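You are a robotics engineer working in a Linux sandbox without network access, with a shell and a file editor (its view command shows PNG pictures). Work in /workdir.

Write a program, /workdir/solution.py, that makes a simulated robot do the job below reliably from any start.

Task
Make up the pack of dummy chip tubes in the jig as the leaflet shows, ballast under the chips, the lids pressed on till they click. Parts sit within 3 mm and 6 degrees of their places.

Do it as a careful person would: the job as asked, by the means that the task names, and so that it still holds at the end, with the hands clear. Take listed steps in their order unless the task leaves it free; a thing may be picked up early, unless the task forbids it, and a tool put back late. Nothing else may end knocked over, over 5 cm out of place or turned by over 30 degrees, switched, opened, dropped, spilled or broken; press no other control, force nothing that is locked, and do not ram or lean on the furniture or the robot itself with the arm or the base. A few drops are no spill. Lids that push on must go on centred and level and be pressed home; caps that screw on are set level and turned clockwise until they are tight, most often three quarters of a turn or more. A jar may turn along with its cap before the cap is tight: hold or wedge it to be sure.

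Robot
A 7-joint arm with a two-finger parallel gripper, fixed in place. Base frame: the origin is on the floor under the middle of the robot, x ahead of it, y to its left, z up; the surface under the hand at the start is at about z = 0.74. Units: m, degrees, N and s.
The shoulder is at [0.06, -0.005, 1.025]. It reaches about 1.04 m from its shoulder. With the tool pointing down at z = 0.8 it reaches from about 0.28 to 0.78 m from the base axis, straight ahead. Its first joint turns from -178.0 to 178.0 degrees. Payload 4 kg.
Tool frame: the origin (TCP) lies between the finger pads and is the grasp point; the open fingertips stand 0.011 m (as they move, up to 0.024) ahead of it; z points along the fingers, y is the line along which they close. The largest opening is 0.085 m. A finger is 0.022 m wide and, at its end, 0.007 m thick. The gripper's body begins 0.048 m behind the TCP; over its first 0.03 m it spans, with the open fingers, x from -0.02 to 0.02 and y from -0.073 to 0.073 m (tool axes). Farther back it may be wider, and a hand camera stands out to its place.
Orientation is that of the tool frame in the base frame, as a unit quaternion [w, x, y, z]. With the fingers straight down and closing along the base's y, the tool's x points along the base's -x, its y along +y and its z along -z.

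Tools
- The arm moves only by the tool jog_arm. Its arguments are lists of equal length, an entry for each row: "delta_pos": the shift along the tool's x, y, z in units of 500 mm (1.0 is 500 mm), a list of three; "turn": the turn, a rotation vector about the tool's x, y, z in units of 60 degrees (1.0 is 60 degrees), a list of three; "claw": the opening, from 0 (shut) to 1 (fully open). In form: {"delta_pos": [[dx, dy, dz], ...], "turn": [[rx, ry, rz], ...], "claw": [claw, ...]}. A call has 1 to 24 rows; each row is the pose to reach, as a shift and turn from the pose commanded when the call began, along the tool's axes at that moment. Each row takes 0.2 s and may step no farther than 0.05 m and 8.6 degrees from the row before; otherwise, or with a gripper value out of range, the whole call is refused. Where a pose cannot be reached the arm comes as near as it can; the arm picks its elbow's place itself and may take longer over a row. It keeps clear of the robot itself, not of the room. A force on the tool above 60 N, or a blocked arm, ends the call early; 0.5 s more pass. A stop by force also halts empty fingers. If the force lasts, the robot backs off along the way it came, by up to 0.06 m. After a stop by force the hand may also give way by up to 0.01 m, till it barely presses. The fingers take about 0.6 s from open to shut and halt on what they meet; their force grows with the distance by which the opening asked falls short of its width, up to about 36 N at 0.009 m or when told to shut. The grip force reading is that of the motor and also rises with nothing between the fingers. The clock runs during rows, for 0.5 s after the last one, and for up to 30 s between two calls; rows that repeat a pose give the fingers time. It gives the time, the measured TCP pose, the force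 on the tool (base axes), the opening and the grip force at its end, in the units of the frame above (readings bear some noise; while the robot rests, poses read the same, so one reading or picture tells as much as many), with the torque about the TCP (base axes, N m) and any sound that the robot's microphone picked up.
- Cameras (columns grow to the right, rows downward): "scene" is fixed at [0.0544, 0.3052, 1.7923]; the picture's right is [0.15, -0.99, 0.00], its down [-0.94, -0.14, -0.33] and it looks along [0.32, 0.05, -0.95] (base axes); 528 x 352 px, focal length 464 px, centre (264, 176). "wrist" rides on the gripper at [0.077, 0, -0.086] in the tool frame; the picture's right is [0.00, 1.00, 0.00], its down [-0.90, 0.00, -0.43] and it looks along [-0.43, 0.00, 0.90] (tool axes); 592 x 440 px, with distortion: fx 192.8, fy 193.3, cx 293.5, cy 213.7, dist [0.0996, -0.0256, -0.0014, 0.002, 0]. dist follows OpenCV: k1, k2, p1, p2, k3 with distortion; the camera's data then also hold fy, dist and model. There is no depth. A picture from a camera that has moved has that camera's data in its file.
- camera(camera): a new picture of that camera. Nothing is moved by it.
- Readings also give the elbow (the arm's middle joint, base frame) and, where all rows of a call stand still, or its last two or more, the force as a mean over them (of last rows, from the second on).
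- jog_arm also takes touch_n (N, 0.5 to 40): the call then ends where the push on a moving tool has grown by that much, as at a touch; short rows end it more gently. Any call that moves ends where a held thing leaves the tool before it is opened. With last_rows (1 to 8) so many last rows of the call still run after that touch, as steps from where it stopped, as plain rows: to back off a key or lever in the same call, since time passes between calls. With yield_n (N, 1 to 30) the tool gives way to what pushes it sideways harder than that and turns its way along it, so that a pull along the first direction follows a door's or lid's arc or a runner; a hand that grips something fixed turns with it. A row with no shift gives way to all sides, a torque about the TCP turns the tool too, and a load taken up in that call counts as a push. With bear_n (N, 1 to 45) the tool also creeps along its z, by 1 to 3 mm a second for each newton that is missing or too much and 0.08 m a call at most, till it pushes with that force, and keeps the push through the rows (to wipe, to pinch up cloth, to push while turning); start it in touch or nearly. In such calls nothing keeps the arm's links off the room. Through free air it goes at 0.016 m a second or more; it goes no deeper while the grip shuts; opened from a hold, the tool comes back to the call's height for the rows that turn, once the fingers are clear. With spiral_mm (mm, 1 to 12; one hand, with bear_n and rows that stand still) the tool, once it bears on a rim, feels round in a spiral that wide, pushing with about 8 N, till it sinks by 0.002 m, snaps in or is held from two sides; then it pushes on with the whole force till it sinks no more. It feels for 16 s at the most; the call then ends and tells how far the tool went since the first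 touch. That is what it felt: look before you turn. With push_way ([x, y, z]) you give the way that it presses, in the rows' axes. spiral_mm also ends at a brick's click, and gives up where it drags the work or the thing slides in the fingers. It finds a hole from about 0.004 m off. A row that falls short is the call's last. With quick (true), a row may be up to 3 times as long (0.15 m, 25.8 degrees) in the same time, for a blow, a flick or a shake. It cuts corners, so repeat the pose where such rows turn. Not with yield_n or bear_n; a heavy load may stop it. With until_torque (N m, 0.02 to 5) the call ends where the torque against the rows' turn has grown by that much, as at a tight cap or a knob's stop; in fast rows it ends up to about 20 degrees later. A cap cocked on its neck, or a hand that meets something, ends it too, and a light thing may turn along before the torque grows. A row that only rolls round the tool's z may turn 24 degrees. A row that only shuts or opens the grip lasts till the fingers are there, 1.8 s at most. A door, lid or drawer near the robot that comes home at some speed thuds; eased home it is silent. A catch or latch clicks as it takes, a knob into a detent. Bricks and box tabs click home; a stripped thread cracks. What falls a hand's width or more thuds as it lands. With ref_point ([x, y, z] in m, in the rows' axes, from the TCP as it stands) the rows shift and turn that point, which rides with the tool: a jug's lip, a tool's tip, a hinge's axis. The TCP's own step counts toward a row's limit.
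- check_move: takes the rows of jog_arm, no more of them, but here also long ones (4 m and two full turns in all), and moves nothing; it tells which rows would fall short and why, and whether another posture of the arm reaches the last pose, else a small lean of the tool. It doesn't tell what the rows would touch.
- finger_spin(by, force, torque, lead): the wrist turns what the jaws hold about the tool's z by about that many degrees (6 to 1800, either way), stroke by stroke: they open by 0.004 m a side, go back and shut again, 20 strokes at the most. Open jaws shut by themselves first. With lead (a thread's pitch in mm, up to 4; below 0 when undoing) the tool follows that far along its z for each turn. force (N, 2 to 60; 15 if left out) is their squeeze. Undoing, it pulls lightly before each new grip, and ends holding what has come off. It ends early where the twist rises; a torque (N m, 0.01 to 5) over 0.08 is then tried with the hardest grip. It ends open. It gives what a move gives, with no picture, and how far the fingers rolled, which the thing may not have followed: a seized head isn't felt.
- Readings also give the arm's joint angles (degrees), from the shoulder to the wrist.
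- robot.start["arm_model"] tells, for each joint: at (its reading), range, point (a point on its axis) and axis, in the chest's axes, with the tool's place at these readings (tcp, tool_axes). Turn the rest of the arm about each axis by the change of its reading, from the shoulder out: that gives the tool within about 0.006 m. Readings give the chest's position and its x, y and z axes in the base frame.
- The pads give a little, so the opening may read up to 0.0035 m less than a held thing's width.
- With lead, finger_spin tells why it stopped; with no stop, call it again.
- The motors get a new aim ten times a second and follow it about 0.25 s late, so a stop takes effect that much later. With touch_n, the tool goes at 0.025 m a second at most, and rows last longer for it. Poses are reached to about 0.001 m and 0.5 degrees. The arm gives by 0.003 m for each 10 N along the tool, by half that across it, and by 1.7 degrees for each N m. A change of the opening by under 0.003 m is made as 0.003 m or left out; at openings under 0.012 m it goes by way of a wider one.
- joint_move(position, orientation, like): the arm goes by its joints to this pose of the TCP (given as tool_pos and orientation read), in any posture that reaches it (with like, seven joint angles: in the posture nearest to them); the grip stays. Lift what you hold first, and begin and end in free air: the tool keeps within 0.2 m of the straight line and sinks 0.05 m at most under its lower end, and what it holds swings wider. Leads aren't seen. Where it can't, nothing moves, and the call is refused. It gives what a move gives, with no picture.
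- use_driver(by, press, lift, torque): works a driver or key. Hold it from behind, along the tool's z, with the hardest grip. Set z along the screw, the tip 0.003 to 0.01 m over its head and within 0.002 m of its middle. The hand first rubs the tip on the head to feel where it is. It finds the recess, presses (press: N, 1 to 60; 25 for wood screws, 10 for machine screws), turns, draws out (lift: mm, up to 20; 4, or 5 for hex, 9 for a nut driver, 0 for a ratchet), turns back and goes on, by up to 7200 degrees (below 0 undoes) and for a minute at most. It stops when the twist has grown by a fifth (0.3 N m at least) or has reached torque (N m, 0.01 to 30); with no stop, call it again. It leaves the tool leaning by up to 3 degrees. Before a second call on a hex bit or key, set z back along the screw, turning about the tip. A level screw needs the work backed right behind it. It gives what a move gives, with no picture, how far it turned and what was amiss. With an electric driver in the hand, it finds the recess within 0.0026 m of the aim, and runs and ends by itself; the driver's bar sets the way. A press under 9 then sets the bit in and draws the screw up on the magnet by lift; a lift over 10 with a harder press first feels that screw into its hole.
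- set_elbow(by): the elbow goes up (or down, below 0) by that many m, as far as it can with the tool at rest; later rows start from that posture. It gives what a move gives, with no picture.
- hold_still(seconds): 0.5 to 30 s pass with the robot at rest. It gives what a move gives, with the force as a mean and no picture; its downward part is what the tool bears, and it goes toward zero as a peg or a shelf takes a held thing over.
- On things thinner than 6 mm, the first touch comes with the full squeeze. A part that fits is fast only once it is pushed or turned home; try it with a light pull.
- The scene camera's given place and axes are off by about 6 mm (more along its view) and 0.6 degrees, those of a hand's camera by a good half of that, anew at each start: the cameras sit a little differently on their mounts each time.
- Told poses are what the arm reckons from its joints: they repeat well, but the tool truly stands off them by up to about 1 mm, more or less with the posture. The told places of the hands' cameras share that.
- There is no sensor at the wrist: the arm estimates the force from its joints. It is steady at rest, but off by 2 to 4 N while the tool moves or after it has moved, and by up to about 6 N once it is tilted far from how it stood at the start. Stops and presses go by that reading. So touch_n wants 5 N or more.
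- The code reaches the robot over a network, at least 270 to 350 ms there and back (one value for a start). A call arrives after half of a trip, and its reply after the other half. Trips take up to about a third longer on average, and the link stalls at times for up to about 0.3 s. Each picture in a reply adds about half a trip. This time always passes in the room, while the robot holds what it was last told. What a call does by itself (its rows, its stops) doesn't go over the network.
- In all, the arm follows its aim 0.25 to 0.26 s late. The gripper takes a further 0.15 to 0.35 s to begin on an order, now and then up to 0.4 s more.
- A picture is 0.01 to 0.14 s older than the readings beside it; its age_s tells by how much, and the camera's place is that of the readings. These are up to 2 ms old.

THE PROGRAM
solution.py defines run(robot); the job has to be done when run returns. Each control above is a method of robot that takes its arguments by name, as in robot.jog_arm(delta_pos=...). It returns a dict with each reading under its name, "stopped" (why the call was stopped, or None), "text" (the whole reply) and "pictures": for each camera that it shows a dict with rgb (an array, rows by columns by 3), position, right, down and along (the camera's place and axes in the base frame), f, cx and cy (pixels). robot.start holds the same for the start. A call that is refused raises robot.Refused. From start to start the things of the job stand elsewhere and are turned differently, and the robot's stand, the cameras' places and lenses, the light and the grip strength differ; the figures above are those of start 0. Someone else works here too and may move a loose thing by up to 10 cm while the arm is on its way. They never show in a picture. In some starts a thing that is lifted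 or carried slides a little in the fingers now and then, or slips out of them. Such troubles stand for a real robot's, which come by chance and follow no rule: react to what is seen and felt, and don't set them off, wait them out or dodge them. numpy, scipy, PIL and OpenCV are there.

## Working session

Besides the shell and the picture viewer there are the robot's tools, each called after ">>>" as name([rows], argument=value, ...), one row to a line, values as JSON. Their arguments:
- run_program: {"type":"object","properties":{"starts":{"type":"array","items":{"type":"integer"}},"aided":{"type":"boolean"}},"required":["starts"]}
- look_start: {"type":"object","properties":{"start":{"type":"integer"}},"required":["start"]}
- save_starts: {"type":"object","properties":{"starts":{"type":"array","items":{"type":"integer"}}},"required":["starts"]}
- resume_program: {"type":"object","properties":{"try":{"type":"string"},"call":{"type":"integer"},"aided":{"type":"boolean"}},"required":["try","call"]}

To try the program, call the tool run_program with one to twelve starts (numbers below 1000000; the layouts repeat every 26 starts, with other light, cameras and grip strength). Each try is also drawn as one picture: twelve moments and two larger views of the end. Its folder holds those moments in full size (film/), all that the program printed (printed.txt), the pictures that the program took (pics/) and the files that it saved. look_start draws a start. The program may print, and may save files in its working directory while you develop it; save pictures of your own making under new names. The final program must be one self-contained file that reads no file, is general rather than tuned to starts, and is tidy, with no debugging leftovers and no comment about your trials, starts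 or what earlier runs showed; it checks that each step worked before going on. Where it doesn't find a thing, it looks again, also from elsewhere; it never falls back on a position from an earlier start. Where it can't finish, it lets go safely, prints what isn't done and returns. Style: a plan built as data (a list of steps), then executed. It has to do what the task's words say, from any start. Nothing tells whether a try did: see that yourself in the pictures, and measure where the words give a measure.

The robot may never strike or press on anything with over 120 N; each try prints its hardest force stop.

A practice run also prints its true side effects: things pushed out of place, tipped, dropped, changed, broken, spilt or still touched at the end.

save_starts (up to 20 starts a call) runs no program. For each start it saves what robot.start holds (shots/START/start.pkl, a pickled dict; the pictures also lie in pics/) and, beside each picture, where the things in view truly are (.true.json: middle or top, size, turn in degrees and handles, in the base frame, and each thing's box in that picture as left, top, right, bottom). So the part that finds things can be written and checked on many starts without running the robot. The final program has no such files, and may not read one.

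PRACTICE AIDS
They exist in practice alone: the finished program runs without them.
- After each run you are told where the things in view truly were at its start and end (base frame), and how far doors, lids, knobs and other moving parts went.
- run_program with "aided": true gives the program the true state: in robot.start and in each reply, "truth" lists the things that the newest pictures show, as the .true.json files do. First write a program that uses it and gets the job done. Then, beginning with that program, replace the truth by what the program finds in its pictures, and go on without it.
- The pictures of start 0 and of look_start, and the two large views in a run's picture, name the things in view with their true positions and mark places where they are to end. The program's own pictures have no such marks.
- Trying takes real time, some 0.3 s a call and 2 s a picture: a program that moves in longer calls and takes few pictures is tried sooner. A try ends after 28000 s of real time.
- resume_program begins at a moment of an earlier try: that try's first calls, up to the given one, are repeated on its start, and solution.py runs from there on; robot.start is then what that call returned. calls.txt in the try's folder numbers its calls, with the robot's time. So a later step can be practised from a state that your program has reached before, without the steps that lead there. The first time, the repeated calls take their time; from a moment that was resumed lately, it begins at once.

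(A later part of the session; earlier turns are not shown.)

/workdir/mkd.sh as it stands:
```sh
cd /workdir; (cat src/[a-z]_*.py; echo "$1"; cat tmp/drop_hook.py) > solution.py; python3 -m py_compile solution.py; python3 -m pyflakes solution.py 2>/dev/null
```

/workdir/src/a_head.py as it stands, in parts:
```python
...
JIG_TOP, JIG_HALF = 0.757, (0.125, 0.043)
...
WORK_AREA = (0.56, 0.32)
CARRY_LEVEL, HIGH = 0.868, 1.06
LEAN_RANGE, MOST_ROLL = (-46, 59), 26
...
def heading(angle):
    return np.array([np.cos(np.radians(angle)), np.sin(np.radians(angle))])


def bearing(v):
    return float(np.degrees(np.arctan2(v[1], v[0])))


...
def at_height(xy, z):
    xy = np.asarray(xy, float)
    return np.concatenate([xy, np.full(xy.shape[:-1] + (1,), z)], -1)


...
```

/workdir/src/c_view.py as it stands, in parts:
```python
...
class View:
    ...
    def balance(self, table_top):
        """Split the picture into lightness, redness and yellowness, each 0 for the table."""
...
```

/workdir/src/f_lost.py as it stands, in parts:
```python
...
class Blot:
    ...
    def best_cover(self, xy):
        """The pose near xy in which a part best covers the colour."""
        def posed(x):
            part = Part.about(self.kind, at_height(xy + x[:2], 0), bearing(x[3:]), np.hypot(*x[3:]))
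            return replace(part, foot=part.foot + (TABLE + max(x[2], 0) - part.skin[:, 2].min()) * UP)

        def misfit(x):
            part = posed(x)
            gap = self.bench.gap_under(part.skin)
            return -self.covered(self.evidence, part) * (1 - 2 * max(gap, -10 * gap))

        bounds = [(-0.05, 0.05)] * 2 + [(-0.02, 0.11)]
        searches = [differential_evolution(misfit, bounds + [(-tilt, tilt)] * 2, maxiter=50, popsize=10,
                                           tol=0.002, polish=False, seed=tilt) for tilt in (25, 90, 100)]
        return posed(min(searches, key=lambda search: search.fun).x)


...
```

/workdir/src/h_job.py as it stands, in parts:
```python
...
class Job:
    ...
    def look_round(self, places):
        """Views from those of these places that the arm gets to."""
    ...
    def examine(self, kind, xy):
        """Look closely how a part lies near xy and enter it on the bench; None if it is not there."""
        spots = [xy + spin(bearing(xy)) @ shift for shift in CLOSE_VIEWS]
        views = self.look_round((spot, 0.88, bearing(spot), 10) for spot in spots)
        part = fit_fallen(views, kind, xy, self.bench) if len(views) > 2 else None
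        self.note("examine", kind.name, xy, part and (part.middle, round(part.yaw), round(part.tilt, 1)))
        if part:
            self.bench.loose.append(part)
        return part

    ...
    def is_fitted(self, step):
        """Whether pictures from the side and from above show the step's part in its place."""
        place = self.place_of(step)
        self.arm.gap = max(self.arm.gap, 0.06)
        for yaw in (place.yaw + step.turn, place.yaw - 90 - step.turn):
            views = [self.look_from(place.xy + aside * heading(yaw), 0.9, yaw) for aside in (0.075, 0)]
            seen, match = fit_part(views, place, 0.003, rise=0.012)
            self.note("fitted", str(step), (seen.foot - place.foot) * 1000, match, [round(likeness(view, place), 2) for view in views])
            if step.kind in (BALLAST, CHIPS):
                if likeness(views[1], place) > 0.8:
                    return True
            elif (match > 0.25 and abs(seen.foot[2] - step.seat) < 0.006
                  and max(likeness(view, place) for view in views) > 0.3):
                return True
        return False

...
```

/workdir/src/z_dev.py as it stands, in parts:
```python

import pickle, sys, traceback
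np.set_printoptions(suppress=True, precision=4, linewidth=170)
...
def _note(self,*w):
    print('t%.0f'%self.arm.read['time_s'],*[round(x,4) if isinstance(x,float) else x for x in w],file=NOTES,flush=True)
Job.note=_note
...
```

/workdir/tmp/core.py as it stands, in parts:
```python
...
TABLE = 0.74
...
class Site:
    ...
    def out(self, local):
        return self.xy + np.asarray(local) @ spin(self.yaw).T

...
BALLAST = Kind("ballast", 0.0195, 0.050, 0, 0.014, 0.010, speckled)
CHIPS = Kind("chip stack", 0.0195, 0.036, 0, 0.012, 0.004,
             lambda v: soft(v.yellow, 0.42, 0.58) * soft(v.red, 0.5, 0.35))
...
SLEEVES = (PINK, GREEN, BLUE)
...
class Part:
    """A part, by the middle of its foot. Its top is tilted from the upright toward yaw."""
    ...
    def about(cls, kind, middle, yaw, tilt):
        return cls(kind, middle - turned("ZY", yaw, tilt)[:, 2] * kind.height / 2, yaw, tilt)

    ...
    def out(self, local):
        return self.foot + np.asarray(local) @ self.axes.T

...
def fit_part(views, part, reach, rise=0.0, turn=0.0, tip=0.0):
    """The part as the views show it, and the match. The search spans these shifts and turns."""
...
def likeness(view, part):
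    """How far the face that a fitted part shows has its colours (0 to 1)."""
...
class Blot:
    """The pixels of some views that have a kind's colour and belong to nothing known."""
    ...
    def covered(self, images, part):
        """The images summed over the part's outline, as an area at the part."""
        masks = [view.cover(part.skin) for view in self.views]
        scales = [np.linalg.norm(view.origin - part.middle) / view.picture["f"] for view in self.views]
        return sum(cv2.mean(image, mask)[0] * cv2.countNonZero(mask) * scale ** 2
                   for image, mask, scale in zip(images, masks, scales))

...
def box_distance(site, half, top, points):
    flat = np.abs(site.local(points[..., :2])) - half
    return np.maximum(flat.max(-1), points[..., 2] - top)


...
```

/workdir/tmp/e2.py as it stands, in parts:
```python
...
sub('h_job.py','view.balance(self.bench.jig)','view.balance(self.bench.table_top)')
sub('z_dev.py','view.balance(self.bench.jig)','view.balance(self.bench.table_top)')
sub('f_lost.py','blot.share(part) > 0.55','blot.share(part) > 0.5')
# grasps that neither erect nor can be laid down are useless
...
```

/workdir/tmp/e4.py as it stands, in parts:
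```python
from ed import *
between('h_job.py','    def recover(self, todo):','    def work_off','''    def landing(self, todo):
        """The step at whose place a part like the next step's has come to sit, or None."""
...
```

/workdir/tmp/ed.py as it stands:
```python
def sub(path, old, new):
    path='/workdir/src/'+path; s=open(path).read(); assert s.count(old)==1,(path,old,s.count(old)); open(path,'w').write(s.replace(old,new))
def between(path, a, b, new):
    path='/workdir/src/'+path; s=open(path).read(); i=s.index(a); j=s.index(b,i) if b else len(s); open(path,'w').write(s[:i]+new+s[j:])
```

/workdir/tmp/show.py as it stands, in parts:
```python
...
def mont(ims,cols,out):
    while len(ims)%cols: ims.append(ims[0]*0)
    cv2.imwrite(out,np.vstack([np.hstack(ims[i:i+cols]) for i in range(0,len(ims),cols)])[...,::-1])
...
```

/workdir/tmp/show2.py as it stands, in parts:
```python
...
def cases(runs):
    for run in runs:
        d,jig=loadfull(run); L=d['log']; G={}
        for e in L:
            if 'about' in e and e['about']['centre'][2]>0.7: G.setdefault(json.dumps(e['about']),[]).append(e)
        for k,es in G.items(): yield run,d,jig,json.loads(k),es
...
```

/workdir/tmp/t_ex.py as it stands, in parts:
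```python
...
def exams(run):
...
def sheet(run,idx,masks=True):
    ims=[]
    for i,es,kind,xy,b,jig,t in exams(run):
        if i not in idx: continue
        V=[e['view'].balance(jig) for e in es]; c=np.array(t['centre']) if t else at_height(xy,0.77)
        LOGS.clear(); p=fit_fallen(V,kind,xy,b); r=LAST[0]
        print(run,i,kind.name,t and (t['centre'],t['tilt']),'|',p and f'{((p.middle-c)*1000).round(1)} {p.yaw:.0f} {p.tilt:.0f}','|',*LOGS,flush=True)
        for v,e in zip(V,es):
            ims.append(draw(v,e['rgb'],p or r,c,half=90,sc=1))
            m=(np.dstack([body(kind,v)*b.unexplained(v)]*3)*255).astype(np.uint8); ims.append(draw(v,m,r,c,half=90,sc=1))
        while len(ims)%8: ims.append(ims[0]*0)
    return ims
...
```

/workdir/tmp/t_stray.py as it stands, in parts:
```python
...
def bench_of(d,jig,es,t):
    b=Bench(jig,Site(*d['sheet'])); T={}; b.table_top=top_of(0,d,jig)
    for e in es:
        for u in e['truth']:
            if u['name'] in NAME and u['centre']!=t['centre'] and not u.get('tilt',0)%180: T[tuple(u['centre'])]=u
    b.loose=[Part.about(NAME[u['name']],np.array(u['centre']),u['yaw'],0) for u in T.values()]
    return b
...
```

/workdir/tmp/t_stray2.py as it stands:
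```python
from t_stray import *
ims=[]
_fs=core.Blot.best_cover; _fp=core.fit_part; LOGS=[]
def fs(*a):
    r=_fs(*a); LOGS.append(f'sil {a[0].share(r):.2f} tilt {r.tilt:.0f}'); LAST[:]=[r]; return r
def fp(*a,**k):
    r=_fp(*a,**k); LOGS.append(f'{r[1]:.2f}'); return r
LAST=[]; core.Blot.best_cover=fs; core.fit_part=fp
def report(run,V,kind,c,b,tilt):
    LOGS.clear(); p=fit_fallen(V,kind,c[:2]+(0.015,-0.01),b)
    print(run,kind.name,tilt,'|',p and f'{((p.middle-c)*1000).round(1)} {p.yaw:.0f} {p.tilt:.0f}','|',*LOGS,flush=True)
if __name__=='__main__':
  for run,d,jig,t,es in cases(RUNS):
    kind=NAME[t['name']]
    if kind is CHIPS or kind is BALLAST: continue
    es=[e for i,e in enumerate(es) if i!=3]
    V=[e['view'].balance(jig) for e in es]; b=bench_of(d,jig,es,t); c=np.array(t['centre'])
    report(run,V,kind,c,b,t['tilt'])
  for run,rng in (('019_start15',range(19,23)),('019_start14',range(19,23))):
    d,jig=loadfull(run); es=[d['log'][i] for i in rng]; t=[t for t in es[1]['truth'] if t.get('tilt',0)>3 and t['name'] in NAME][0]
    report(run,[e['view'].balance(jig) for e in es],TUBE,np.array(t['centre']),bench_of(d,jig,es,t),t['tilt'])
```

```bash
cd /workdir/tmp && cat > t_one.py <<'E'
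from t_ex import *
ims=[]
for a in sys.argv[1:]:
    run,idx=a.split(':'); ims+=sheet(run,[int(i) for i in idx.split(',')])
mont(ims,8,'a.png')
E
sed -i 's/half=90,sc=1/half=45,sc=2/g' t_ex.py
python3 t_one.py 024_start0:251,281,285,296,315,375,186; cd ..; python3 - <<'E'
import re,glob,collections
R=collections.defaultdict(list)
for f in sorted(glob.glob('runs/0[12]*/notes.txt')):
    if f[5:8]<'019': continue
    L=open(f,errors='ignore').read().split('\n'); mis=False
    for l in L:
        if 'MISHAP' in l: mis=True
        if ' down ' in l: mis=False
        m=re.match(r't\d+ fitted (.*) \(\w+\) \[(.*?)\] (\S+) \[(\S+), (\S+)\]',l)
        if m: R[(m[1].split()[-1],mis)].append([float(m[2].split()[2]),float(m[3]),float(m[4]),float(m[5]),max(float(m[4]),float(m[5]))])
import numpy as np
np.set_printoptions(precision=2,suppress=True,linewidth=200)
for k in sorted(R):
    A=np.array(R[k]); print(k,len(A),*[f'{n} {np.percentile(A[:,i],[0,10,50,100])}' for i,n in enumerate(('dz','match','side','top','max'))])
E
```

```text
024_start0 186 ballast ([0.694, 0.049, 0.76], 90) | [-0.6  0.5 -0.5] 114 90 | sil 0.94 tilt 90
024_start0 251 chip stack ([0.671, 0.095, 0.758], 180) | [-1.3 -0.4  0. ] 0 0 | sil 0.87 tilt 0
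024_start0 281 chip stack ([0.454, 0.367, 0.861], 180) | [ 16.9  48.6 -98.8] 44 81 | sil 0.58 tilt 99
024_start0 285 chip stack ([0.472, 0.417, 0.759], 90) | [0.3 0.  0.5] -45 90 | sil 0.84 tilt 90
024_start0 296 chip stack ([0.352, 0.534, 0.759], 90) | [-0.5  0.2 -1. ] 0 0 | sil 0.86 tilt 0
024_start0 315 chip stack ([0.352, 0.535, 0.759], 90) | [ 0.6 -1.2 -1. ] 0 0 | sil 0.86 tilt 0
024_start0 375 chip stack ([0.363, 0.518, 0.76], 90) | [-0.2 -1.1 -0.1] -179 89 | sil 0.83 tilt 89
('ballast', False) 44 dz [-10.4    0.02   1.8   13.2 ] match [0.3  0.31 0.34 0.41] side [0.66 0.69 0.76 0.92] top [0.99 1.   1.   1.  ] max [0.99 1.   1.   1.  ]
('ballast', True) 11 dz [-10.1  -3.5   5.5   9.6] match [0.26 0.26 0.27 0.31] side [0.46 0.48 0.77 0.92] top [0.22 0.25 0.51 0.62] max [0.46 0.48 0.77 0.92]
('carrier', False) 15 dz [0.   0.12 0.6  1.5 ] match [0.4  0.4  0.42 0.46] side [0.89 0.92 1.   1.  ] top [1. 1. 1. 1.] max [1. 1. 1. 1.]
('lid', False) 43 dz [-0.4  0.   0.6  1.8] match [0.5  0.52 0.57 0.64] side [1. 1. 1. 1.] top [1. 1. 1. 1.] max [1. 1. 1. 1.]
('lid', True) 14 dz [-13.2  -11.88  -9.45  -1.6 ] match [0.3  0.3  0.31 0.38] side [0.15 0.27 0.35 0.49] top [0.   0.01 0.17 0.45] max [0.15 0.3  0.43 0.49]
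('sleeve', False) 61 dz [-0.3   0.4   1.2   2.17] match [0.44 0.5  0.54 0.62] side [0.06 0.28 0.45 0.79] top [0. 0. 0. 0.] max [0.06 0.28 0.45 0.79]
('sleeve', True) 60 dz [0.  0.6 1.2 2.4] match [0.37 0.39 0.43 0.5 ] side [0. 0. 0. 0.] top [0. 0. 0. 0.] max [0. 0. 0. 0.]
('stack', False) 45 dz [-10.6   -6.52  -2.33  15.75] match [0.37 0.38 0.41 0.52] side [0.25 1.   1.   1.  ] top [0.55 1.   1.   1.  ] max [0.55 1.   1.   1.  ]
('stack', True) 18 dz [-6.8   2.13  6.4  14.5 ] match [0.27 0.34 0.39 0.44] side [0.   0.   0.   0.91] top [0.   0.   0.   0.54] max [0.   0.   0.   0.91]
('tube', False) 67 dz [0.  0.6 0.9 1.6] match [0.41 0.43 0.46 0.5 ] side [0.7  0.85 0.97 1.  ] top [0.56 0.72 0.86 0.99] max [0.76 0.86 0.97 1.  ]
('tube', True) 76 dz [-17.   -14.9    0.93  15.9 ] match [0.13 0.14 0.16 0.21] side [0.  0.  0.  0.6] top [0.  0.  0.  0.4] max [0.  0.  0.  0.6]
```

View /workdir/tmp/a.png

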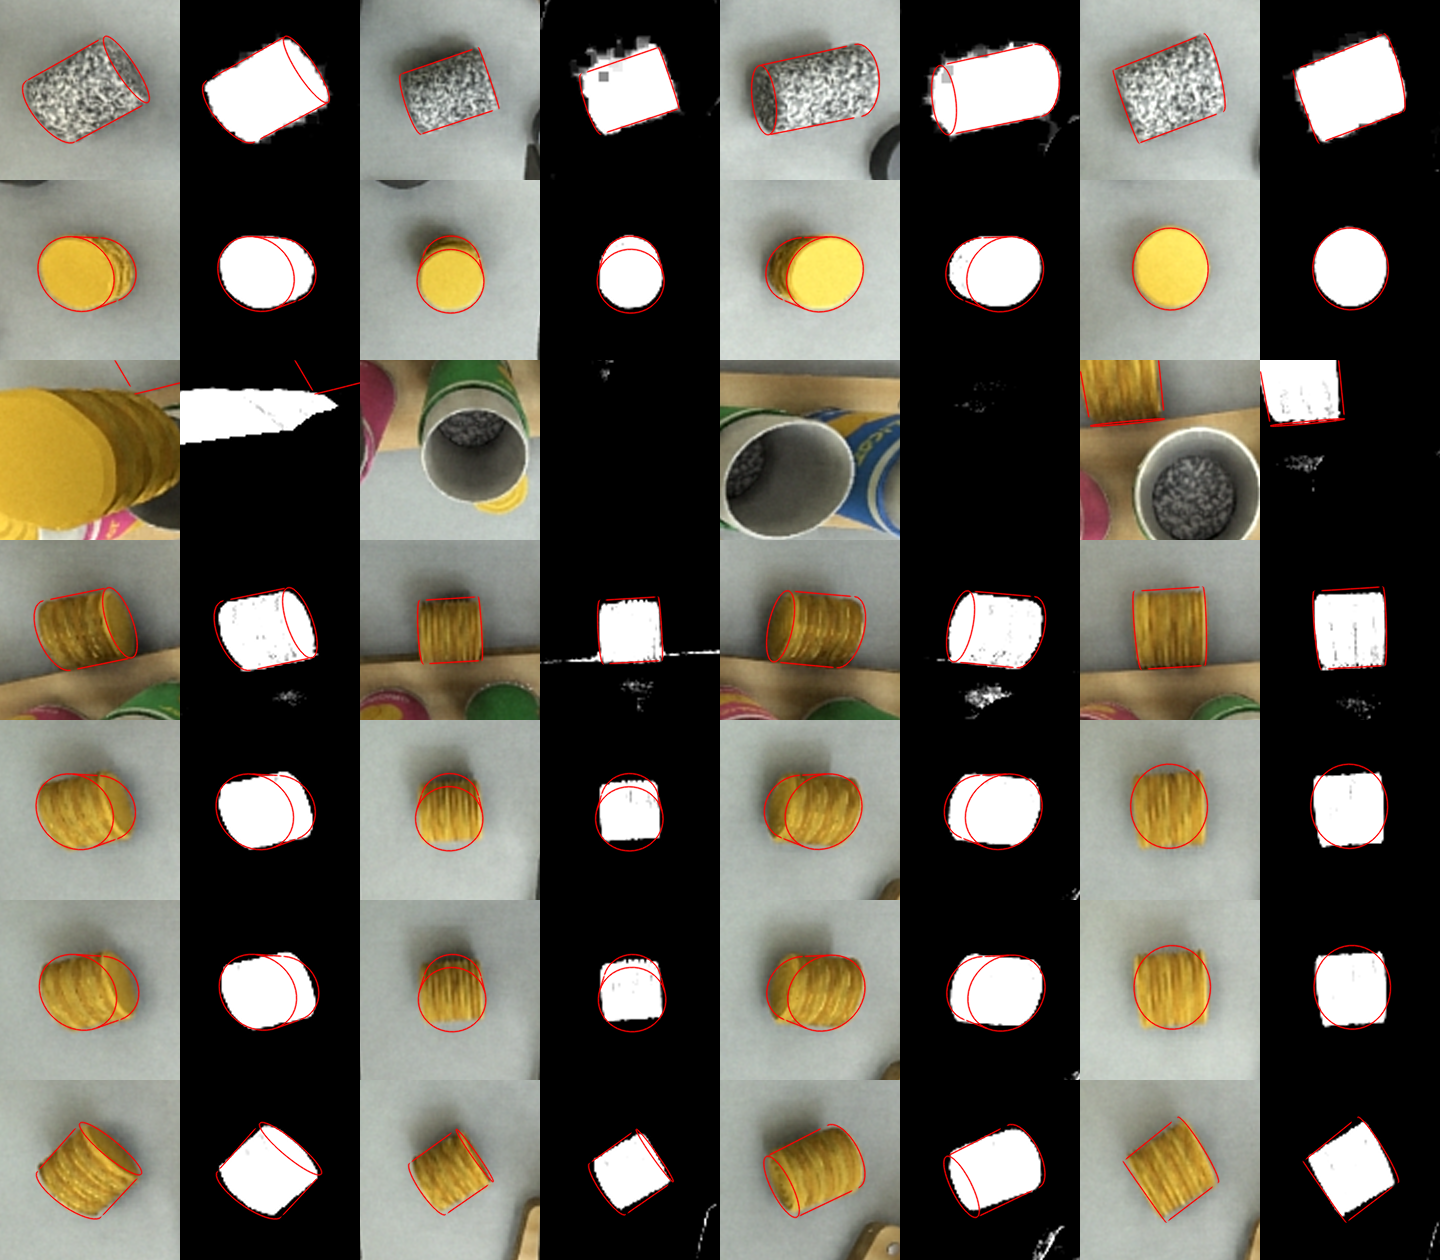

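```bash
cd /workdir/tmp && cat > e5.py <<'E'
from ed import *
sub('f_lost.py','bearing(x[3:]), np.hypot(*x[3:]))','*x[3:])')
sub('f_lost.py','''        bounds = [(-0.05, 0.05)] * 2 + [(-0.02, 0.11)]
        searches = [differential_evolution(misfit, bounds + [(-tilt, tilt)] * 2, maxiter=50, popsize=10,
                                           tol=0.002, polish=False, seed=tilt) for tilt in (25, 90, 100)]
''','''        bounds = [(-0.05, 0.05), (-0.05, 0.05), (-0.02, 0.11), (-200, 200)]
        searches = [differential_evolution(misfit, bounds + [tilts], maxiter=50, popsize=10, tol=0.002,
                                           polish=False, seed=0) for tilts in ((0, 20), (10, 80), (75, 90))]
''')
sub('h_job.py','''        views = self.look_round((spot, 0.88, bearing(spot), 10) for spot in spots)
''','''        z = CLOSE_BY if box_distance(self.bench.jig, JIG_HALF, HIGH, at_height(xy, 0)) > 0.1 else OVER_JIG
        views = self.look_round((spot, z, bearing(spot), 10) for spot in spots)
''')
sub('a_head.py','CARRY_LEVEL, HIGH = 0.868, 1.06','CARRY_LEVEL, CLOSE_BY, OVER_JIG, HIGH = 0.868, 0.88, 0.912, 1.06')
sub('h_job.py','aside * heading(yaw), 0.9, yaw)','aside * heading(yaw), OVER_JIG, yaw)')
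sub('h_job.py','''            elif (match > 0.25 and abs(seen.foot[2] - step.seat) < 0.006
                  and max(likeness(view, place) for view in views) > 0.3):''','''            elif (match > 0.3 and abs(seen.foot[2] - step.seat) < 0.006
                  and max(likeness(view, place) for view in views) > (0.1 if step.kind in SLEEVES else 0.65)):''')
sub('z_dev.py',"print('t%.0f'%self.arm.read['time_s'],*[round","print('t%.0f/%.0f'%(self.arm.read['time_s'],time.process_time()),*[round")
sub('z_dev.py','import pickle, sys,','import time, pickle, sys,')
E
python3 e5.py; (python3 t_stray2.py > o2.txt 2>&1 &) ; sleep 3; time python3 t_one.py 024_start0:251,285,296,315,335,375,186,143 022_start7:34,144; sleep 30; cat o2.txt
```

```text
024_start0 143 blue sleeve ([0.201, 0.478, 0.765], 90) | [2.2 3.8 0.9] 63 89 | sil 0.69 tilt 90 0.51 0.51 0.54 0.62 0.15 0.16
024_start0 186 ballast ([0.694, 0.049, 0.76], 90) | [-0.6  0.1 -0.4] 115 90 | sil 0.94 tilt 90
024_start0 251 chip stack ([0.671, 0.095, 0.758], 180) | [-1.1 -0.4  0. ] 0 0 | sil 0.87 tilt 0
024_start0 285 chip stack ([0.472, 0.417, 0.759], 90) | [0.2 0.1 0.5] -45 90 | sil 0.85 tilt 90
024_start0 296 chip stack ([0.352, 0.534, 0.759], 90) | [-0.2 -0.2 -1. ] 0 0 | sil 0.86 tilt 0
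024_start0 315 chip stack ([0.352, 0.535, 0.759], 90) | [ 0.5 -1.2 -1. ] 0 0 | sil 0.86 tilt 0
024_start0 335 chip stack ([0.356, 0.534, 0.76], 90) | [ 0.  -0.2 -2. ] 0 0 | sil 0.86 tilt 0
024_start0 375 chip stack ([0.363, 0.518, 0.76], 90) | [ 0.3 -0.3 -0.4] 180 90 | sil 0.83 tilt 90
022_start7 34 tube ([0.45, 0.235, 0.787], 0) | [-0.9  0.2  0.5] 0 0 | sil 0.80 tilt 1 0.40 0.40 0.27 0.27 0.36 0.36
022_start7 144 tube ([0.649, 0.189, 0.799], 44) | [-1.2  0.5  1. ] 16 44 | sil 0.87 tilt 44 0.42 0.42 0.28 0.28 0.15 0.13
021_start0 pink sleeve 90 | [ 0.9 -1.   0.3] 342 91 | sil 0.86 tilt 90 0.45 0.45 0.51 0.51 0.17 0.17
021_start0 tube 92 | [-0.1 -0.9  1.5] 132 91 | sil 0.88 tilt 90 0.33 0.33 0.42 0.42 0.14 0.14
021_start0 lid 180 | [ 0.1 -0.4  0. ] 180 180 | sil 0.92 tilt 0 0.54 0.56 0.48 0.56 0.51 0.26
021_start1 tube 92 | [-0.1 -0.3 -0.2] -154 91 | sil 0.92 tilt 90 0.39 0.39 0.47 0.47 0.13 0.12
021_start1 lid 180 | [0.2 0.5 0. ] 180 180 | sil 0.98 tilt 0 0.54 0.56 0.52 0.56 0.50 0.27
021_start10 tube 92 | [-0.8 -0.1  1. ] -97 92 | sil 0.85 tilt 89 0.45 0.45 0.27 0.32 0.11 0.10
021_start10 tube 92 | [-0.4 -1.   0.5] -73 92 | sil 0.91 tilt 90 0.44 0.44 0.33 0.34 0.14 0.13
021_start10 lid 180 | [0.2 0.4 0. ] 180 180 | sil 0.94 tilt 0 0.58 0.58 0.56 0.56 0.55 0.20
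021_start12 tube 90 | [-0.7  0.3  0.4] -86 90 | sil 0.92 tilt 90 0.45 0.46 0.32 0.33 0.14 0.11
021_start12 tube 92 | [-1.8 -0.6 -1.1] -126 92 | sil 0.94 tilt 90 0.43 0.44 0.35 0.38 0.13 0.11
021_start12 lid 180 | [-0.7  0.6  0. ] 180 180 | sil 0.94 tilt 0 0.48 0.49 0.42 0.50 0.45 0.31
021_start18 tube 92 | [-0.3 -1.4  1.8] -108 94 | sil 0.87 tilt 90 0.46 0.45 0.34 0.35 0.14 0.13
021_start18 pink sleeve 90 | [ 0.  -1.6  0. ] 275 91 | sil 0.72 tilt 90 0.55 0.56 0.57 0.58 0.16 0.17
021_start18 lid 180 | [-0.4 -1.3  0. ] 180 180 | sil 0.93 tilt 0 0.50 0.51 0.45 0.46 0.44 0.21
real	0m55.646s
user	0m50.043s
sys	0m2.290s
```

```bash
cd /workdir/tmp && cat > t_ch.py <<'E'
from t_ex import *
def cand():
    for i,es,kind,xy,b,jig,t in exams('024_start0'):
        if i in (251,285,296,315,335,375,186): yield i,[e['view'].balance(jig) for e in es],kind,b,t
    for run,d,jig,t,es in cases(RUNS):
        kind=NAME[t['name']]
        if kind in (CHIPS,BALLAST):
            es=[e for i,e in enumerate(es) if i!=3]
            yield run,[e['view'].balance(jig) for e in es],kind,bench_of(d,jig,es,t),t
from scipy.optimize import minimize
for i,V,kind,b,t in cand():
    bl=Blot(V,kind,b); c=np.array(t['centre']); out=[]
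    for tilt in (0,90):
        f=lambda x:Part.about(kind,at_height(c[:2]+x[:2],TABLE+(kind.radius if tilt else kind.height/2)),x[2],tilt)
        r=differential_evolution(lambda x:-bl.covered(bl.evidence,f(x)),[(-.006,.006)]*2+[(0,180)],seed=0,popsize=8,maxiter=25,polish=False); p=f(r.x)
        out.append(f'tilt {tilt}: {-r.fun*1e3:.3f} edge {_fp(V,p,0.003)[1]:.2f}')
    print(i,kind.name,t['tilt'],*out,flush=True)
E
sed -i 's/^from t_ex import \*/from t_ex import *\nfrom t_stray2 import _fp/' t_ch.py; python3 t_ch.py
```

```text
186 ballast 90 tilt 0: 5.075 edge 0.19 tilt 90: 6.866 edge 0.22
251 chip stack 180 tilt 0: 4.136 edge 0.55 tilt 90: 3.754 edge 0.23
285 chip stack 90 tilt 0: 4.222 edge 0.25 tilt 90: 4.249 edge 0.37
296 chip stack 90 tilt 0: 4.022 edge 0.31 tilt 90: 3.958 edge 0.36
315 chip stack 90 tilt 0: 4.052 edge 0.29 tilt 90: 3.976 edge 0.34
335 chip stack 90 tilt 0: 4.103 edge 0.30 tilt 90: 4.042 edge 0.34
375 chip stack 90 tilt 0: 3.914 edge 0.27 tilt 90: 3.993 edge 0.36
021_start0 ballast 90 tilt 0: 4.574 edge 0.18 tilt 90: 6.630 edge 0.28
021_start0 chip stack 180 tilt 0: 4.373 edge 0.52 tilt 90: 4.024 edge 0.23
021_start5 chip stack 90 tilt 0: 3.732 edge 0.24 tilt 90: 3.860 edge 0.32
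021_start12 ballast 90 tilt 0: 4.938 edge 0.16 tilt 90: 6.495 edge 0.24
021_start12 chip stack 90 tilt 0: 4.035 edge 0.29 tilt 90: 4.113 edge 0.38
021_start14 chip stack 90 tilt 0: 3.768 edge 0.31 tilt 90: 3.921 edge 0.38
021_start18 ballast 90 tilt 0: 4.483 edge 0.20 tilt 90: 6.606 edge 0.20
```

```bash
cd /workdir/tmp && cat > e6.py <<'E'
from ed import *
sub('f_lost.py','''        return posed(min(searches, key=lambda search: search.fun).x)
''','''        return posed(min(searches, key=lambda search: search.fun * (1 + edge_match(search.x)) ** 3).x)
''')
sub('f_lost.py','''        bounds = [(-0.05, 0.05), (''','''        def edge_match(x):
            return fit_part(self.views, posed(x), 0.003)[1]

        bounds = [(-0.05, 0.05), (''')
sub('f_lost.py','"""The pose near xy in which a part best covers the colour."""','"""The pose near xy in which a part best covers the colour; edges decide between rivals."""')
E
python3 e6.py; time python3 t_one.py 024_start0:251,285,296,315,335,375,186,143 022_start7:34,144; cd ..;  sh mkd.sh "DROP_SEED=1; DROP_OVER=0.9; DROP_P=dict(tube=0.0,sleeve=0.3,ballast=0.6,stack=0.6,lid=0.7,carrier=0)"
```

```text
024_start0 143 blue sleeve ([0.201, 0.478, 0.765], 90) | [2.2 3.8 0.9] 63 89 | 0.15 0.28 0.51 sil 0.69 tilt 90 0.51 0.51 0.54 0.62 0.15 0.16
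024_start0 186 ballast ([0.694, 0.049, 0.76], 90) | [-0.6  0.1 -0.4] 115 90 | 0.17 0.20 0.21 sil 0.94 tilt 90
024_start0 251 chip stack ([0.671, 0.095, 0.758], 180) | [-1.1 -0.4  0. ] 0 0 | 0.55 0.38 0.22 sil 0.87 tilt 0
024_start0 285 chip stack ([0.472, 0.417, 0.759], 90) | [0.2 0.1 0.5] -45 90 | 0.26 0.22 0.36 sil 0.85 tilt 90
024_start0 296 chip stack ([0.352, 0.534, 0.759], 90) | [-0.8 -0.8  0.6] -27 90 | 0.30 0.26 0.34 sil 0.83 tilt 90
024_start0 315 chip stack ([0.352, 0.535, 0.759], 90) | [ 0.4 -1.3  0.6] 327 90 | 0.29 0.24 0.32 sil 0.83 tilt 90
024_start0 335 chip stack ([0.356, 0.534, 0.76], 90) | [-0.4 -0.2 -0.5] 154 90 | 0.29 0.24 0.35 sil 0.83 tilt 90
024_start0 375 chip stack ([0.363, 0.518, 0.76], 90) | [ 0.3 -0.3 -0.4] 180 90 | 0.27 0.23 0.33 sil 0.83 tilt 90
022_start7 34 tube ([0.45, 0.235, 0.787], 0) | [-0.9  0.2  0.5] 0 0 | 0.33 0.24 0.09 sil 0.80 tilt 1 0.40 0.40 0.27 0.27 0.36 0.36
022_start7 144 tube ([0.649, 0.189, 0.799], 44) | [-1.2  0.5  1. ] 16 44 | 0.18 0.36 0.19 sil 0.87 tilt 44 0.42 0.42 0.28 0.28 0.15 0.13
real	0m51.200s
user	0m53.118s
sys	0m2.224s
```

>>> run_program(starts=[1,7], aided=true)

```text
start 1: the program ran to its end; ended at 1777 s after 823 calls; force stops 0; side effects: none; picture: runs/025_start1/film.png
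truly, at the start (base frame, m): plain tube middle [0.643, 0.492, 0.787], turned 16.0 degrees; pink sleeve middle [0.584, 0.584, 0.774], turned -66.0 degrees; ballast weight middle [0.462, -0.214, 0.765], turned -158.0 degrees; fake chip stack middle [0.406, 0.018, 0.758], turned 71.0 degrees; plain tube middle [0.488, 0.364, 0.787], turned 12.0 degrees; green sleeve middle [0.511, 0.451, 0.774], turned 15.0 degrees; ballast weight middle [0.58, -0.026, 0.765], turned -47.0 degrees; fake chip stack middle [0.643, 0.092, 0.758], turned 54.0 degrees; plain tube middle [0.631, 0.331, 0.787], turned 135.0 degrees; blue sleeve middle [0.437, 0.546, 0.774], turned -5.0 degrees; ballast weight middle [0.63, 0.205, 0.765], turned 13.0 degrees; fake chip stack middle [0.4, -0.111, 0.758], turned -136.0 degrees; tube carrier middle [0.473, 0.208, 0.754], turned 78.0 degrees; tube lid middle [0.386, -0.192, 0.748], turned -9.0 degrees; tube lid middle [0.609, -0.097, 0.748], turned 91.0 degrees; tube lid middle [0.757, -0.233, 0.748], turned 74.0 degrees
truly, at the end (base frame, m): plain tube middle [0.529, 0.06, 0.78], turned -58.0 degrees; pink sleeve middle [0.567, 0.255, 0.791], turned -73.0 degrees; fake chip stack middle [0.506, 0.166, 0.76], turned 65.0 degrees; plain tube middle [0.567, 0.254, 0.795], turned 35.0 degrees; green sleeve middle [0.566, 0.18, 0.791], turned 31.0 degrees; ballast weight middle [0.567, 0.179, 0.777], turned 16.0 degrees; fake chip stack middle [0.581, 0.109, 0.772], turned 127.0 degrees; plain tube middle [0.566, 0.179, 0.795], turned 167.0 degrees; blue sleeve middle [0.532, 0.062, 0.781], turned -57.0 degrees; ballast weight middle [0.445, 0.03, 0.765], turned 161.0 degrees; fake chip stack middle [0.567, 0.254, 0.82], turned -72.0 degrees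; tube carrier middle [0.471, 0.209, 0.754], turned 77.0 degrees; tube lid middle [0.386, -0.192, 0.748], turned -9.0 degrees; tube lid middle [0.609, -0.097, 0.748], turned 91.0 degrees; tube lid middle [0.757, -0.233, 0.748], turned 74.0 degrees; tube pack leaflet middle [0.839, 0.166, 0.873], turned -82.0 degrees
tube (right): the tube has moved in the fingers
green sleeve (middle): the green sleeve has moved in the fingers
ballast (middle): the fingers missed the ballast
ballast (right): FORCED over the jig
chip stack (left): FORCED at the sight pose
chip stack (right): FORCED at the lift
chip stack (right): it is not seen in its place
chip stack (right): it is not seen in its place
chip stack (right): it is not seen in its place
chip stack (right): it is not seen in its place
chip stack (right): it is not seen in its place
chip stack (right): it is not seen in its place
Stopped: the chip stack (right) failed time after time. Not done: chip stack (right), carrier (middle), lid (left), lid (middle), lid (right).

start 7: the program ran to its end; ended at 2542 s after 1180 calls; force stops 0; side effects: none; picture: runs/025_start7/film.png
truly, at the start (base frame, m): plain tube middle [0.585, 0.528, 0.787], turned 1.0 degrees; pink sleeve middle [0.71, 0.21, 0.774], turned -158.0 degrees; ballast weight middle [0.64, -0.187, 0.765], turned -73.0 degrees; fake chip stack middle [0.713, 0.125, 0.758], turned 160.0 degrees; plain tube middle [0.726, 0.46, 0.787], turned 133.0 degrees; green sleeve middle [0.646, 0.354, 0.774], turned -174.0 degrees; ballast weight middle [0.711, 0.041, 0.765], turned -10.0 degrees; fake chip stack middle [0.718, -0.11, 0.758], turned -144.0 degrees; plain tube middle [0.457, 0.241, 0.787], turned 12.0 degrees; blue sleeve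 middle [0.451, 0.415, 0.774], turned 83.0 degrees; ballast weight middle [0.514, 0.007, 0.765], turned -121.0 degrees; fake chip stack middle [0.789, -0.133, 0.758], turned -101.0 degrees; tube carrier middle [0.545, 0.296, 0.754], turned -89.0 degrees; tube lid middle [0.501, -0.085, 0.748], turned -86.0 degrees; tube lid middle [0.523, -0.25, 0.748], turned -9.0 degrees; tube lid middle [0.586, -0.068, 0.748], turned 93.0 degrees
truly, at the end (base frame, m): plain tube middle [0.666, 0.185, 0.78], turned 105.0 degrees; pink sleeve middle [0.749, 0.174, 0.765], turned -48.0 degrees; plain tube middle [0.617, 0.105, 0.795], turned 160.0 degrees; green sleeve middle [0.664, 0.184, 0.781], turned -75.0 degrees; fake chip stack middle [0.84, 0.415, 0.758], turned -80.0 degrees; plain tube middle [0.748, 0.174, 0.765], turned -50.0 degrees; blue sleeve middle [0.617, 0.105, 0.791], turned 101.0 degrees; fake chip stack middle [0.618, 0.104, 0.82], turned -32.0 degrees; tube carrier middle [0.62, 0.18, 0.827], turned -92.0 degrees; tube lid middle [0.595, 0.29, 0.764], turned -125.0 degrees; tube lid middle [0.639, 0.33, 0.76], turned 170.0 degrees; tube lid middle [0.643, 0.364, 0.748], turned -174.0 degrees; tube pack leaflet middle [0.886, 0.151, 0.873], turned -95.0 degrees
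ballast (middle): FORCED at the sight pose
chip stack (left): the hand met something on its way to the chip stack
chip stack (left): FORCED over the jig
chip stack (middle): FORCED over the jig
chip stack (right): FORCED at the sight pose
carrier (middle): the carrier has moved in the fingers
lid (left): it is not seen in its place
lid (left): it is not seen in its place
lid (left): it is not seen in its place
lid (left): it is not seen in its place
lid (left): it is not seen in its place
lid (left): it is not seen in its place
lid (left): it is not seen in its place
Stopped: the lid (left) failed time after time. Not done: lid (left), lid (middle), lid (right).
```

```bash
cd /workdir; grep -a -A400 "MISHAP FORCED over" runs/025_start1/notes.txt | grep -av " pic [0-9]* \(survey\|is_f\|aim\|grab\|sight\|insert\)" | cut -c1-180 | head -70
```

```text
t667/32 MISHAP FORCED over the jig
t674/32 fitted ballast (right) [ 3.1 -0.4 -2.8] 0.2336 [0.9, 0.92]
t678/33 see chip stack 0.6678 [0.0008 0.     0.    ]
t678/33 grasp chip stack [0.4067 0.0178] 0.0 pose 30.0049 0.0 -0.0 lean 0 0.032 0.008 0.057 18.2
t689/33 held 1.3724 0.4782 0.0389 18.3
t694/33 hold -0.25 0.5343
t694/33 tube [0.1333 0.6667] 0.5686
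t696/33 MISHAP FORCED at the sight pose
t704/33 fitted chip stack (left) [ 0.025  4.1   11.8  ] 0.4733 [0.0, 0.0]
t712/33 fitted chip stack (left) [ 2.6  0.5 11.2] 0.4955 [0.0, 0.0]
t720/33 fitted chip stack (middle) [ 2.3 -1.9 14. ] 0.2916 [1.0, 1.0]
t724/34 see chip stack 0.6782 [0.0005 0.     0.    ]
t724/34 grasp chip stack [ 0.4001 -0.1115] 0.0 pose 39.9802 0.0 -0.0 lean 0 0.032 0.008 0.057 18.1002
t735/34 held 0.9275 0.5214 0.0389 18.2
t740/34 hold -0.25 0.5557
t740/34 tube [0.1333 0.6667] 0.563
t750/34 entry False [ 0.2175  0.1405 -8.9019] [-0.5, -0.9, 2.8]
t750/34 hold -0.25 0.5487
t752/34 down False [-0.3146 -0.1594 19.0979] [0.9, -1.1, 1.1]
t759/34 fitted chip stack (left) [ 0.1  3.8 13.2] 0.5239 [1.0, 1.0]
t765/34 see chip stack 0.6847 [ 0.0005 -0.0005  0.    ]
t765/34 grasp chip stack [0.643  0.0914] 0.0 pose -29.9468 0.0 -0.0 lean 0 0.032 0.008 0.057 15.6231
t775/34 held 0.6671 0.42 0.0385 18.7
t781/34 MISHAP FORCED at the lift
t791/34 fitted chip stack (right) [  0.4    -0.125 -16.9  ] 0.3159 [0.02, 0.0]
t800/35 fitted chip stack (right) [  0.2  -0.2 -17. ] 0.268 [0.0, 0.0]
t836/38 survey 5 5
t844/38 pic 137 examine
t847/38 pic 138 examine
t851/38 pic 139 examine
t854/38 pic 140 examine
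t854/42 examine chip stack [0.6519 0.087 ] (array([0.6517, 0.0871, 0.758 ]), 0, 0.0)
t862/43 see chip stack 0.6971 [ 0.0008 -0.0003  0.    ]
t862/43 grasp chip stack [0.6525 0.0868] 0.0 pose 0.0322 -0.0 -0.0 lean 0 0.032 0.008 0.057 17.9003
t872/43 held 0.2905 0.5344 0.0385 18.1
t878/43 hold 0.25 0.5327
t878/43 tube [-4.9333 -1.4   ] 0.1707
t887/43 entry False [ 0.2494 -0.4098 -9.0004] [0.1, -1.1, 3.5]
t887/43 hold 0.25 0.4902
t889/43 down False [ 0.4494 -0.7098 19.1996] [-0.4, -1.3, 3.3]
t896/43 fitted chip stack (right) [  0.975   0.125 -17.   ] 0.282 [0.18, 0.5]
t904/43 fitted chip stack (right) [ 2.1 -0.7 -5.2] 0.1861 [0.19, 0.49]
t904/43 MISHAP it is not seen in its place
t912/44 fitted chip stack (right) [  0.95    0.175 -16.8  ] 0.2975 [0.2, 0.49]
t920/44 fitted chip stack (right) [ 2.15 -1.1  -1.8 ] 0.1707 [0.19, 0.51]
t957/47 survey 4 5
t965/48 pic 163 examine
t968/48 pic 164 examine
t972/48 pic 165 examine
t975/48 pic 166 examine
t975/55 examine chip stack [0.5708 0.1877] (array([0.5674, 0.1824, 0.8513]), 45, np.float64(30.8))
t986/56 pic 167 examine
t989/56 pic 168 examine
t993/56 pic 169 examine
t996/56 pic 170 examine
t996/63 examine chip stack [0.5674 0.1824] (array([0.5689, 0.1825, 0.8496]), 58, np.float64(19.1))
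t1008/64 grasp chip stack [0.5689 0.1825] 19.0513 pose 39.4408 0.0 -0.0 lean 19.0513 0.032 0.008 0.065 14.0769
t1014/64 held 4.1662 0.3392 0.0392 17.9
t1014/64 set_down [0.6867 0.0797] 0.0 39.6988 19.0513 13.0163
t1032/64 see chip stack 0.6691 [-0.0056 -0.0053  0.    ]
t1032/64 grasp chip stack [0.6811 0.0744] 0.0 pose 30.389 0.0 -0.0 lean 0 0.032 0.008 0.057 18.1961
t1042/64 held 1.1074 0.4428 0.0389 18.4
t1047/64 hold -0.25 0.574
t1047/64 tube [ 5.6667 -3.1333] 0.2318
t1056/64 entry False [ 0.1509 -0.2122 -8.697 ] [0.4, -2.5, 2.4]
t1056/64 hold -0.25 0.5588
t1058/64 down False [ 0.0509 -0.3122 18.103 ] [1.3, -2.2, 3.5]
t1065/64 fitted chip stack (right) [  1.15  -0.2  -17.  ] 0.2876 [0.21, 0.46]
t1074/65 fitted chip stack (right) [ 2.7  -0.65 -3.  ] 0.203 [0.2, 0.46]
t1074/65 MISHAP it is not seen in its place
```

```bash
cd /workdir && grep -a -A600 "MISHAP FORCED at the sight" runs/025_start7/notes.txt | grep -av " pic [0-9]* \(survey\|is_f\|aim\|grab\|sight\|insert\)" | grep -av " \(see\|tube\|held\|hold\) [-\[0-9bcl]" | cut -c1-170 | head -90
```

```text
t437/18 MISHAP FORCED at the sight pose
t445/18 fitted ballast (middle) [ 0.85   2.475 -9.6  ] 0.2701 [0.45, 0.09]
t452/19 fitted ballast (middle) [-2.8    1.625 -6.4  ] 0.2917 [0.5, 0.27]
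t460/19 fitted ballast (right) [ 1.2 -0.2  8.8] 0.3434 [0.84, 1.0]
t465/19 grasp ballast [0.711  0.0413] 0.0 pose 30.0642 0.0 -0.0 lean 0 0.044 0.008 0.057 18.1994
t488/19 entry False [-0.0038  0.2733 -8.9857] [0.0, 0.5, -1.3]
t491/19 down False [ 0.6962  0.2733 58.1143] [-0.4, 0.6, 0.5]
t498/19 fitted ballast (middle) [ 0.3 -0.4  7.2] 0.3419 [0.82, 1.0]
t503/20 grasp chip stack [ 0.7187 -0.1093] 0.0 pose 30.029 0.0 -0.0 lean 0 0.032 0.008 0.057 18.1997
t510/20 MISHAP the hand met something on its way to the chip stack
t518/20 fitted chip stack (left) [ 0.6  4.  14.8] 0.3935 [0.0, 0.0]
t526/21 fitted chip stack (left) [ 4.25   0.075 13.7  ] 0.4447 [0.0, 0.0]
t534/21 fitted chip stack (middle) [-0.4  4.  14.4] 0.4025 [0.0, 0.0]
t542/21 fitted chip stack (middle) [ 3.4  0.3 14. ] 0.457 [0.0, 0.0]
t550/21 fitted chip stack (right) [ 0.725  3.95  14.6  ] 0.4536 [0.0, 0.0]
t558/21 fitted chip stack (right) [ 4.25  0.35 14.  ] 0.4434 [0.0, 0.0]
t594/24 survey 7 7
t603/24 pic 102 examine
t606/24 pic 103 examine
t609/24 pic 104 examine
t612/25 pic 105 examine
t612/31 examine chip stack [ 0.707  -0.0558] (array([ 0.706 , -0.0552,  0.758 ]), 0, 0.0)
t623/32 grasp chip stack [ 0.7073 -0.056 ] 0.0 pose 30.056 0.0 -0.0 lean 0 0.032 0.008 0.057 18.1994
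t640/32 MISHAP FORCED over the jig
t647/32 fitted chip stack (left) [0.6 2.2 6.8] 0.2664 [1.0, 1.0]
t651/33 grasp chip stack [0.7136 0.1254] 0.0 pose 19.9657 0.0 -0.0 lean 0 0.032 0.008 0.057 18.0997
t669/33 MISHAP FORCED over the jig
t676/33 fitted chip stack (middle) [-2.9  1.4  6.4] 0.2844 [1.0, 1.0]
t680/33 grasp chip stack [ 0.789  -0.1321] 0.0 pose 30.1057 10.0 -0.0 lean 10 0.032 0.008 0.057 13.1626
t690/33 set_down [ 0.7164 -0.1195] 0.0 30.2086 10.0 13.1979
t708/34 grasp chip stack [ 0.7154 -0.1187] 0.0 pose 29.9515 0.0 -0.0 lean 0 0.032 0.008 0.057 18.1995
t726 STOP/HEARD  thud [0.6153 0.0307 0.917 ] [0.6153 0.0307 0.917 ] 0.0575
t726/34 MISHAP FORCED at the sight pose
t734/34 fitted chip stack (right) [ 0.775  4.25  14.4  ] 0.432 [0.0, 0.0]
t742/34 fitted chip stack (right) [ 4.25  0.15 14.1 ] 0.4381 [0.0, 0.0]
t778/37 survey 5 5
t786/37 pic 133 examine
t790/37 pic 134 examine
t793/37 pic 135 examine
t796/37 pic 136 examine
t796/43 examine chip stack [0.6102 0.014 ] (array([0.6099, 0.0147, 0.758 ]), 0, 0.0)
t806/44 grasp chip stack [0.6107 0.0144] 0.0 pose 80.0268 0.0 -0.0 lean 0 0.032 0.008 0.057 17.6997
t830/44 entry False [-0.4896  0.014  -9.7949] [0.0, 1.1, 0.2]
t832/44 down False [-0.6262  0.0142 18.0055] [-1.5, 0.0, 1.0]
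t839/44 fitted chip stack (right) [ 1.175 -1.775  5.3  ] 0.3978 [1.0, 1.0]
t845/44 grasp carrier [0.5443 0.2963] 0.0 pose -30.8487 0.0 -0.0 lean 0 0.022 0.008 0.028 17.2762
t869/44 entry False [ 2.759   0.8563 -3.5338] [-1.1, 1.5, 9.4]
t869/44 MISHAP the carrier has moved in the fingers
t869/44 set_down [0.5366 0.4605] 0.0 -33.3536 0.0 17.5665
t886/45 grasp carrier [0.5369 0.4624] 0.0 pose -28.4852 0.0 -0.0 lean 0 0.022 0.008 0.028 17.6151
t911/45 entry False [ 0.183  -0.0001 -8.8809] [-1.3, 1.1, 2.1]
t913/45 down False [ 0.683  -0.0001  5.7191] [-1.3, 1.6, 1.1]
t920/45 fitted carrier (middle) [ 0.9 -3.2 -9.6] 0.2742 [0.56, 0.82]
t928/46 fitted carrier (middle) [ 0.  -0.1  3.6] 0.3713 [0.88, 0.82]
t933/46 grasp lid [ 0.5007 -0.0844] 0.0 pose 30.005 0.0 -0.0 lean 0 0.012 0.008 0.07 18.2
t958/47 entry False [ 0.3564  0.0393 -9.1783] [0.1, 0.7, 0.7]
t960/47 down False [-0.1456  0.3391 -3.2783] [-0.5, -0.4, 0.1]
t967/47 fitted lid (left) [-0.9    3.125 -1.3  ] 0.2267 [0.0, 0.0]
t975/47 fitted lid (left) [-0.7 -2.3  1.6] 0.1862 [0.01, 0.0]
t975/47 MISHAP it is not seen in its place
t983/47 fitted lid (left) [  3.75  -2.45 -17.  ] 0.2876 [0.0, 0.0]
t991/47 fitted lid (left) [-1.05 -2.35  2.1 ] 0.1782 [0.01, 0.0]
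t999/47 fitted lid (middle) [ 1.8  2.2 -8.4] 0.26 [0.09, 0.16]
t1007/47 fitted lid (middle) [ 1.325 -0.325 -6.9  ] 0.2416 [0.11, 0.12]
t1015/48 fitted lid (right) [ 0.1 -0.6  6.8] 0.292 [0.17, 0.27]
t1022/48 fitted lid (right) [ -2.8  -3.  -10. ] 0.2752 [0.22, 0.09]
t1058/49 survey 2 3
t1065/50 pic 185 examine
t1068/50 pic 186 examine
t1071/50 pic 187 examine
t1074/50 pic 188 examine
t1074/56 examine lid [0.6246 0.3205] (array([0.6234, 0.3169, 0.7579]), 93, 26.4)
t1084/57 pic 189 examine
t1087/57 pic 190 examine
t1091/57 pic 191 examine
t1094/57 pic 192 examine
t1094/63 examine lid [0.6234 0.3169] (array([0.6237, 0.3169, 0.7582]), 92, 26.8)
t1104/64 grasp lid [0.6237 0.3169] 26.7918 pose 37.3154 -0.0 -13.0249 lean 23.62 0.0157 0.008 0.078 9.1697
t1115/64 set_down [0.5966 0.3805] 0.0 37.5697 23.62 10.977
t1136/65 grasp lid [ 0.5858 -0.068 ] 0.0 pose 30.0485 0.0 -0.0 lean 0 0.012 0.008 0.07 18.1995
t1161/65 entry False [ 0.0221  0.2686 -9.0699] [-2.2, -0.8, 1.2]
t1163/65 down False [ 0.1221  0.1686 -4.6699] [-3.0, -0.4, -0.1]
t1170/65 fitted lid (left) [-1.075  2.65  -1.2  ] 0.2257 [0.0, 0.0]
t1178/65 fitted lid (left) [-0.9   -2.025  1.2  ] 0.1749 [0.01, 0.0]
t1178/65 MISHAP it is not seen in its place
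t1186/66 fitted lid (left) [-1.2  3.  -1.2] 0.2381 [0.0, 0.0]
t1194/66 fitted lid (left) [-1.  -2.3  2. ] 0.1807 [0.0, 0.0]
t1202/66 fitted lid (middle) [ 2.3  2.5 -6.8] 0.2674 [0.09, 0.15]
t1210/66 fitted lid (middle) [-3.4  -3.95 -9.  ] 0.216 [0.12, 0.12]
t1218/66 fitted lid (right) [ 0.25 -0.75  7.2 ] 0.2948 [0.13, 0.23]
```

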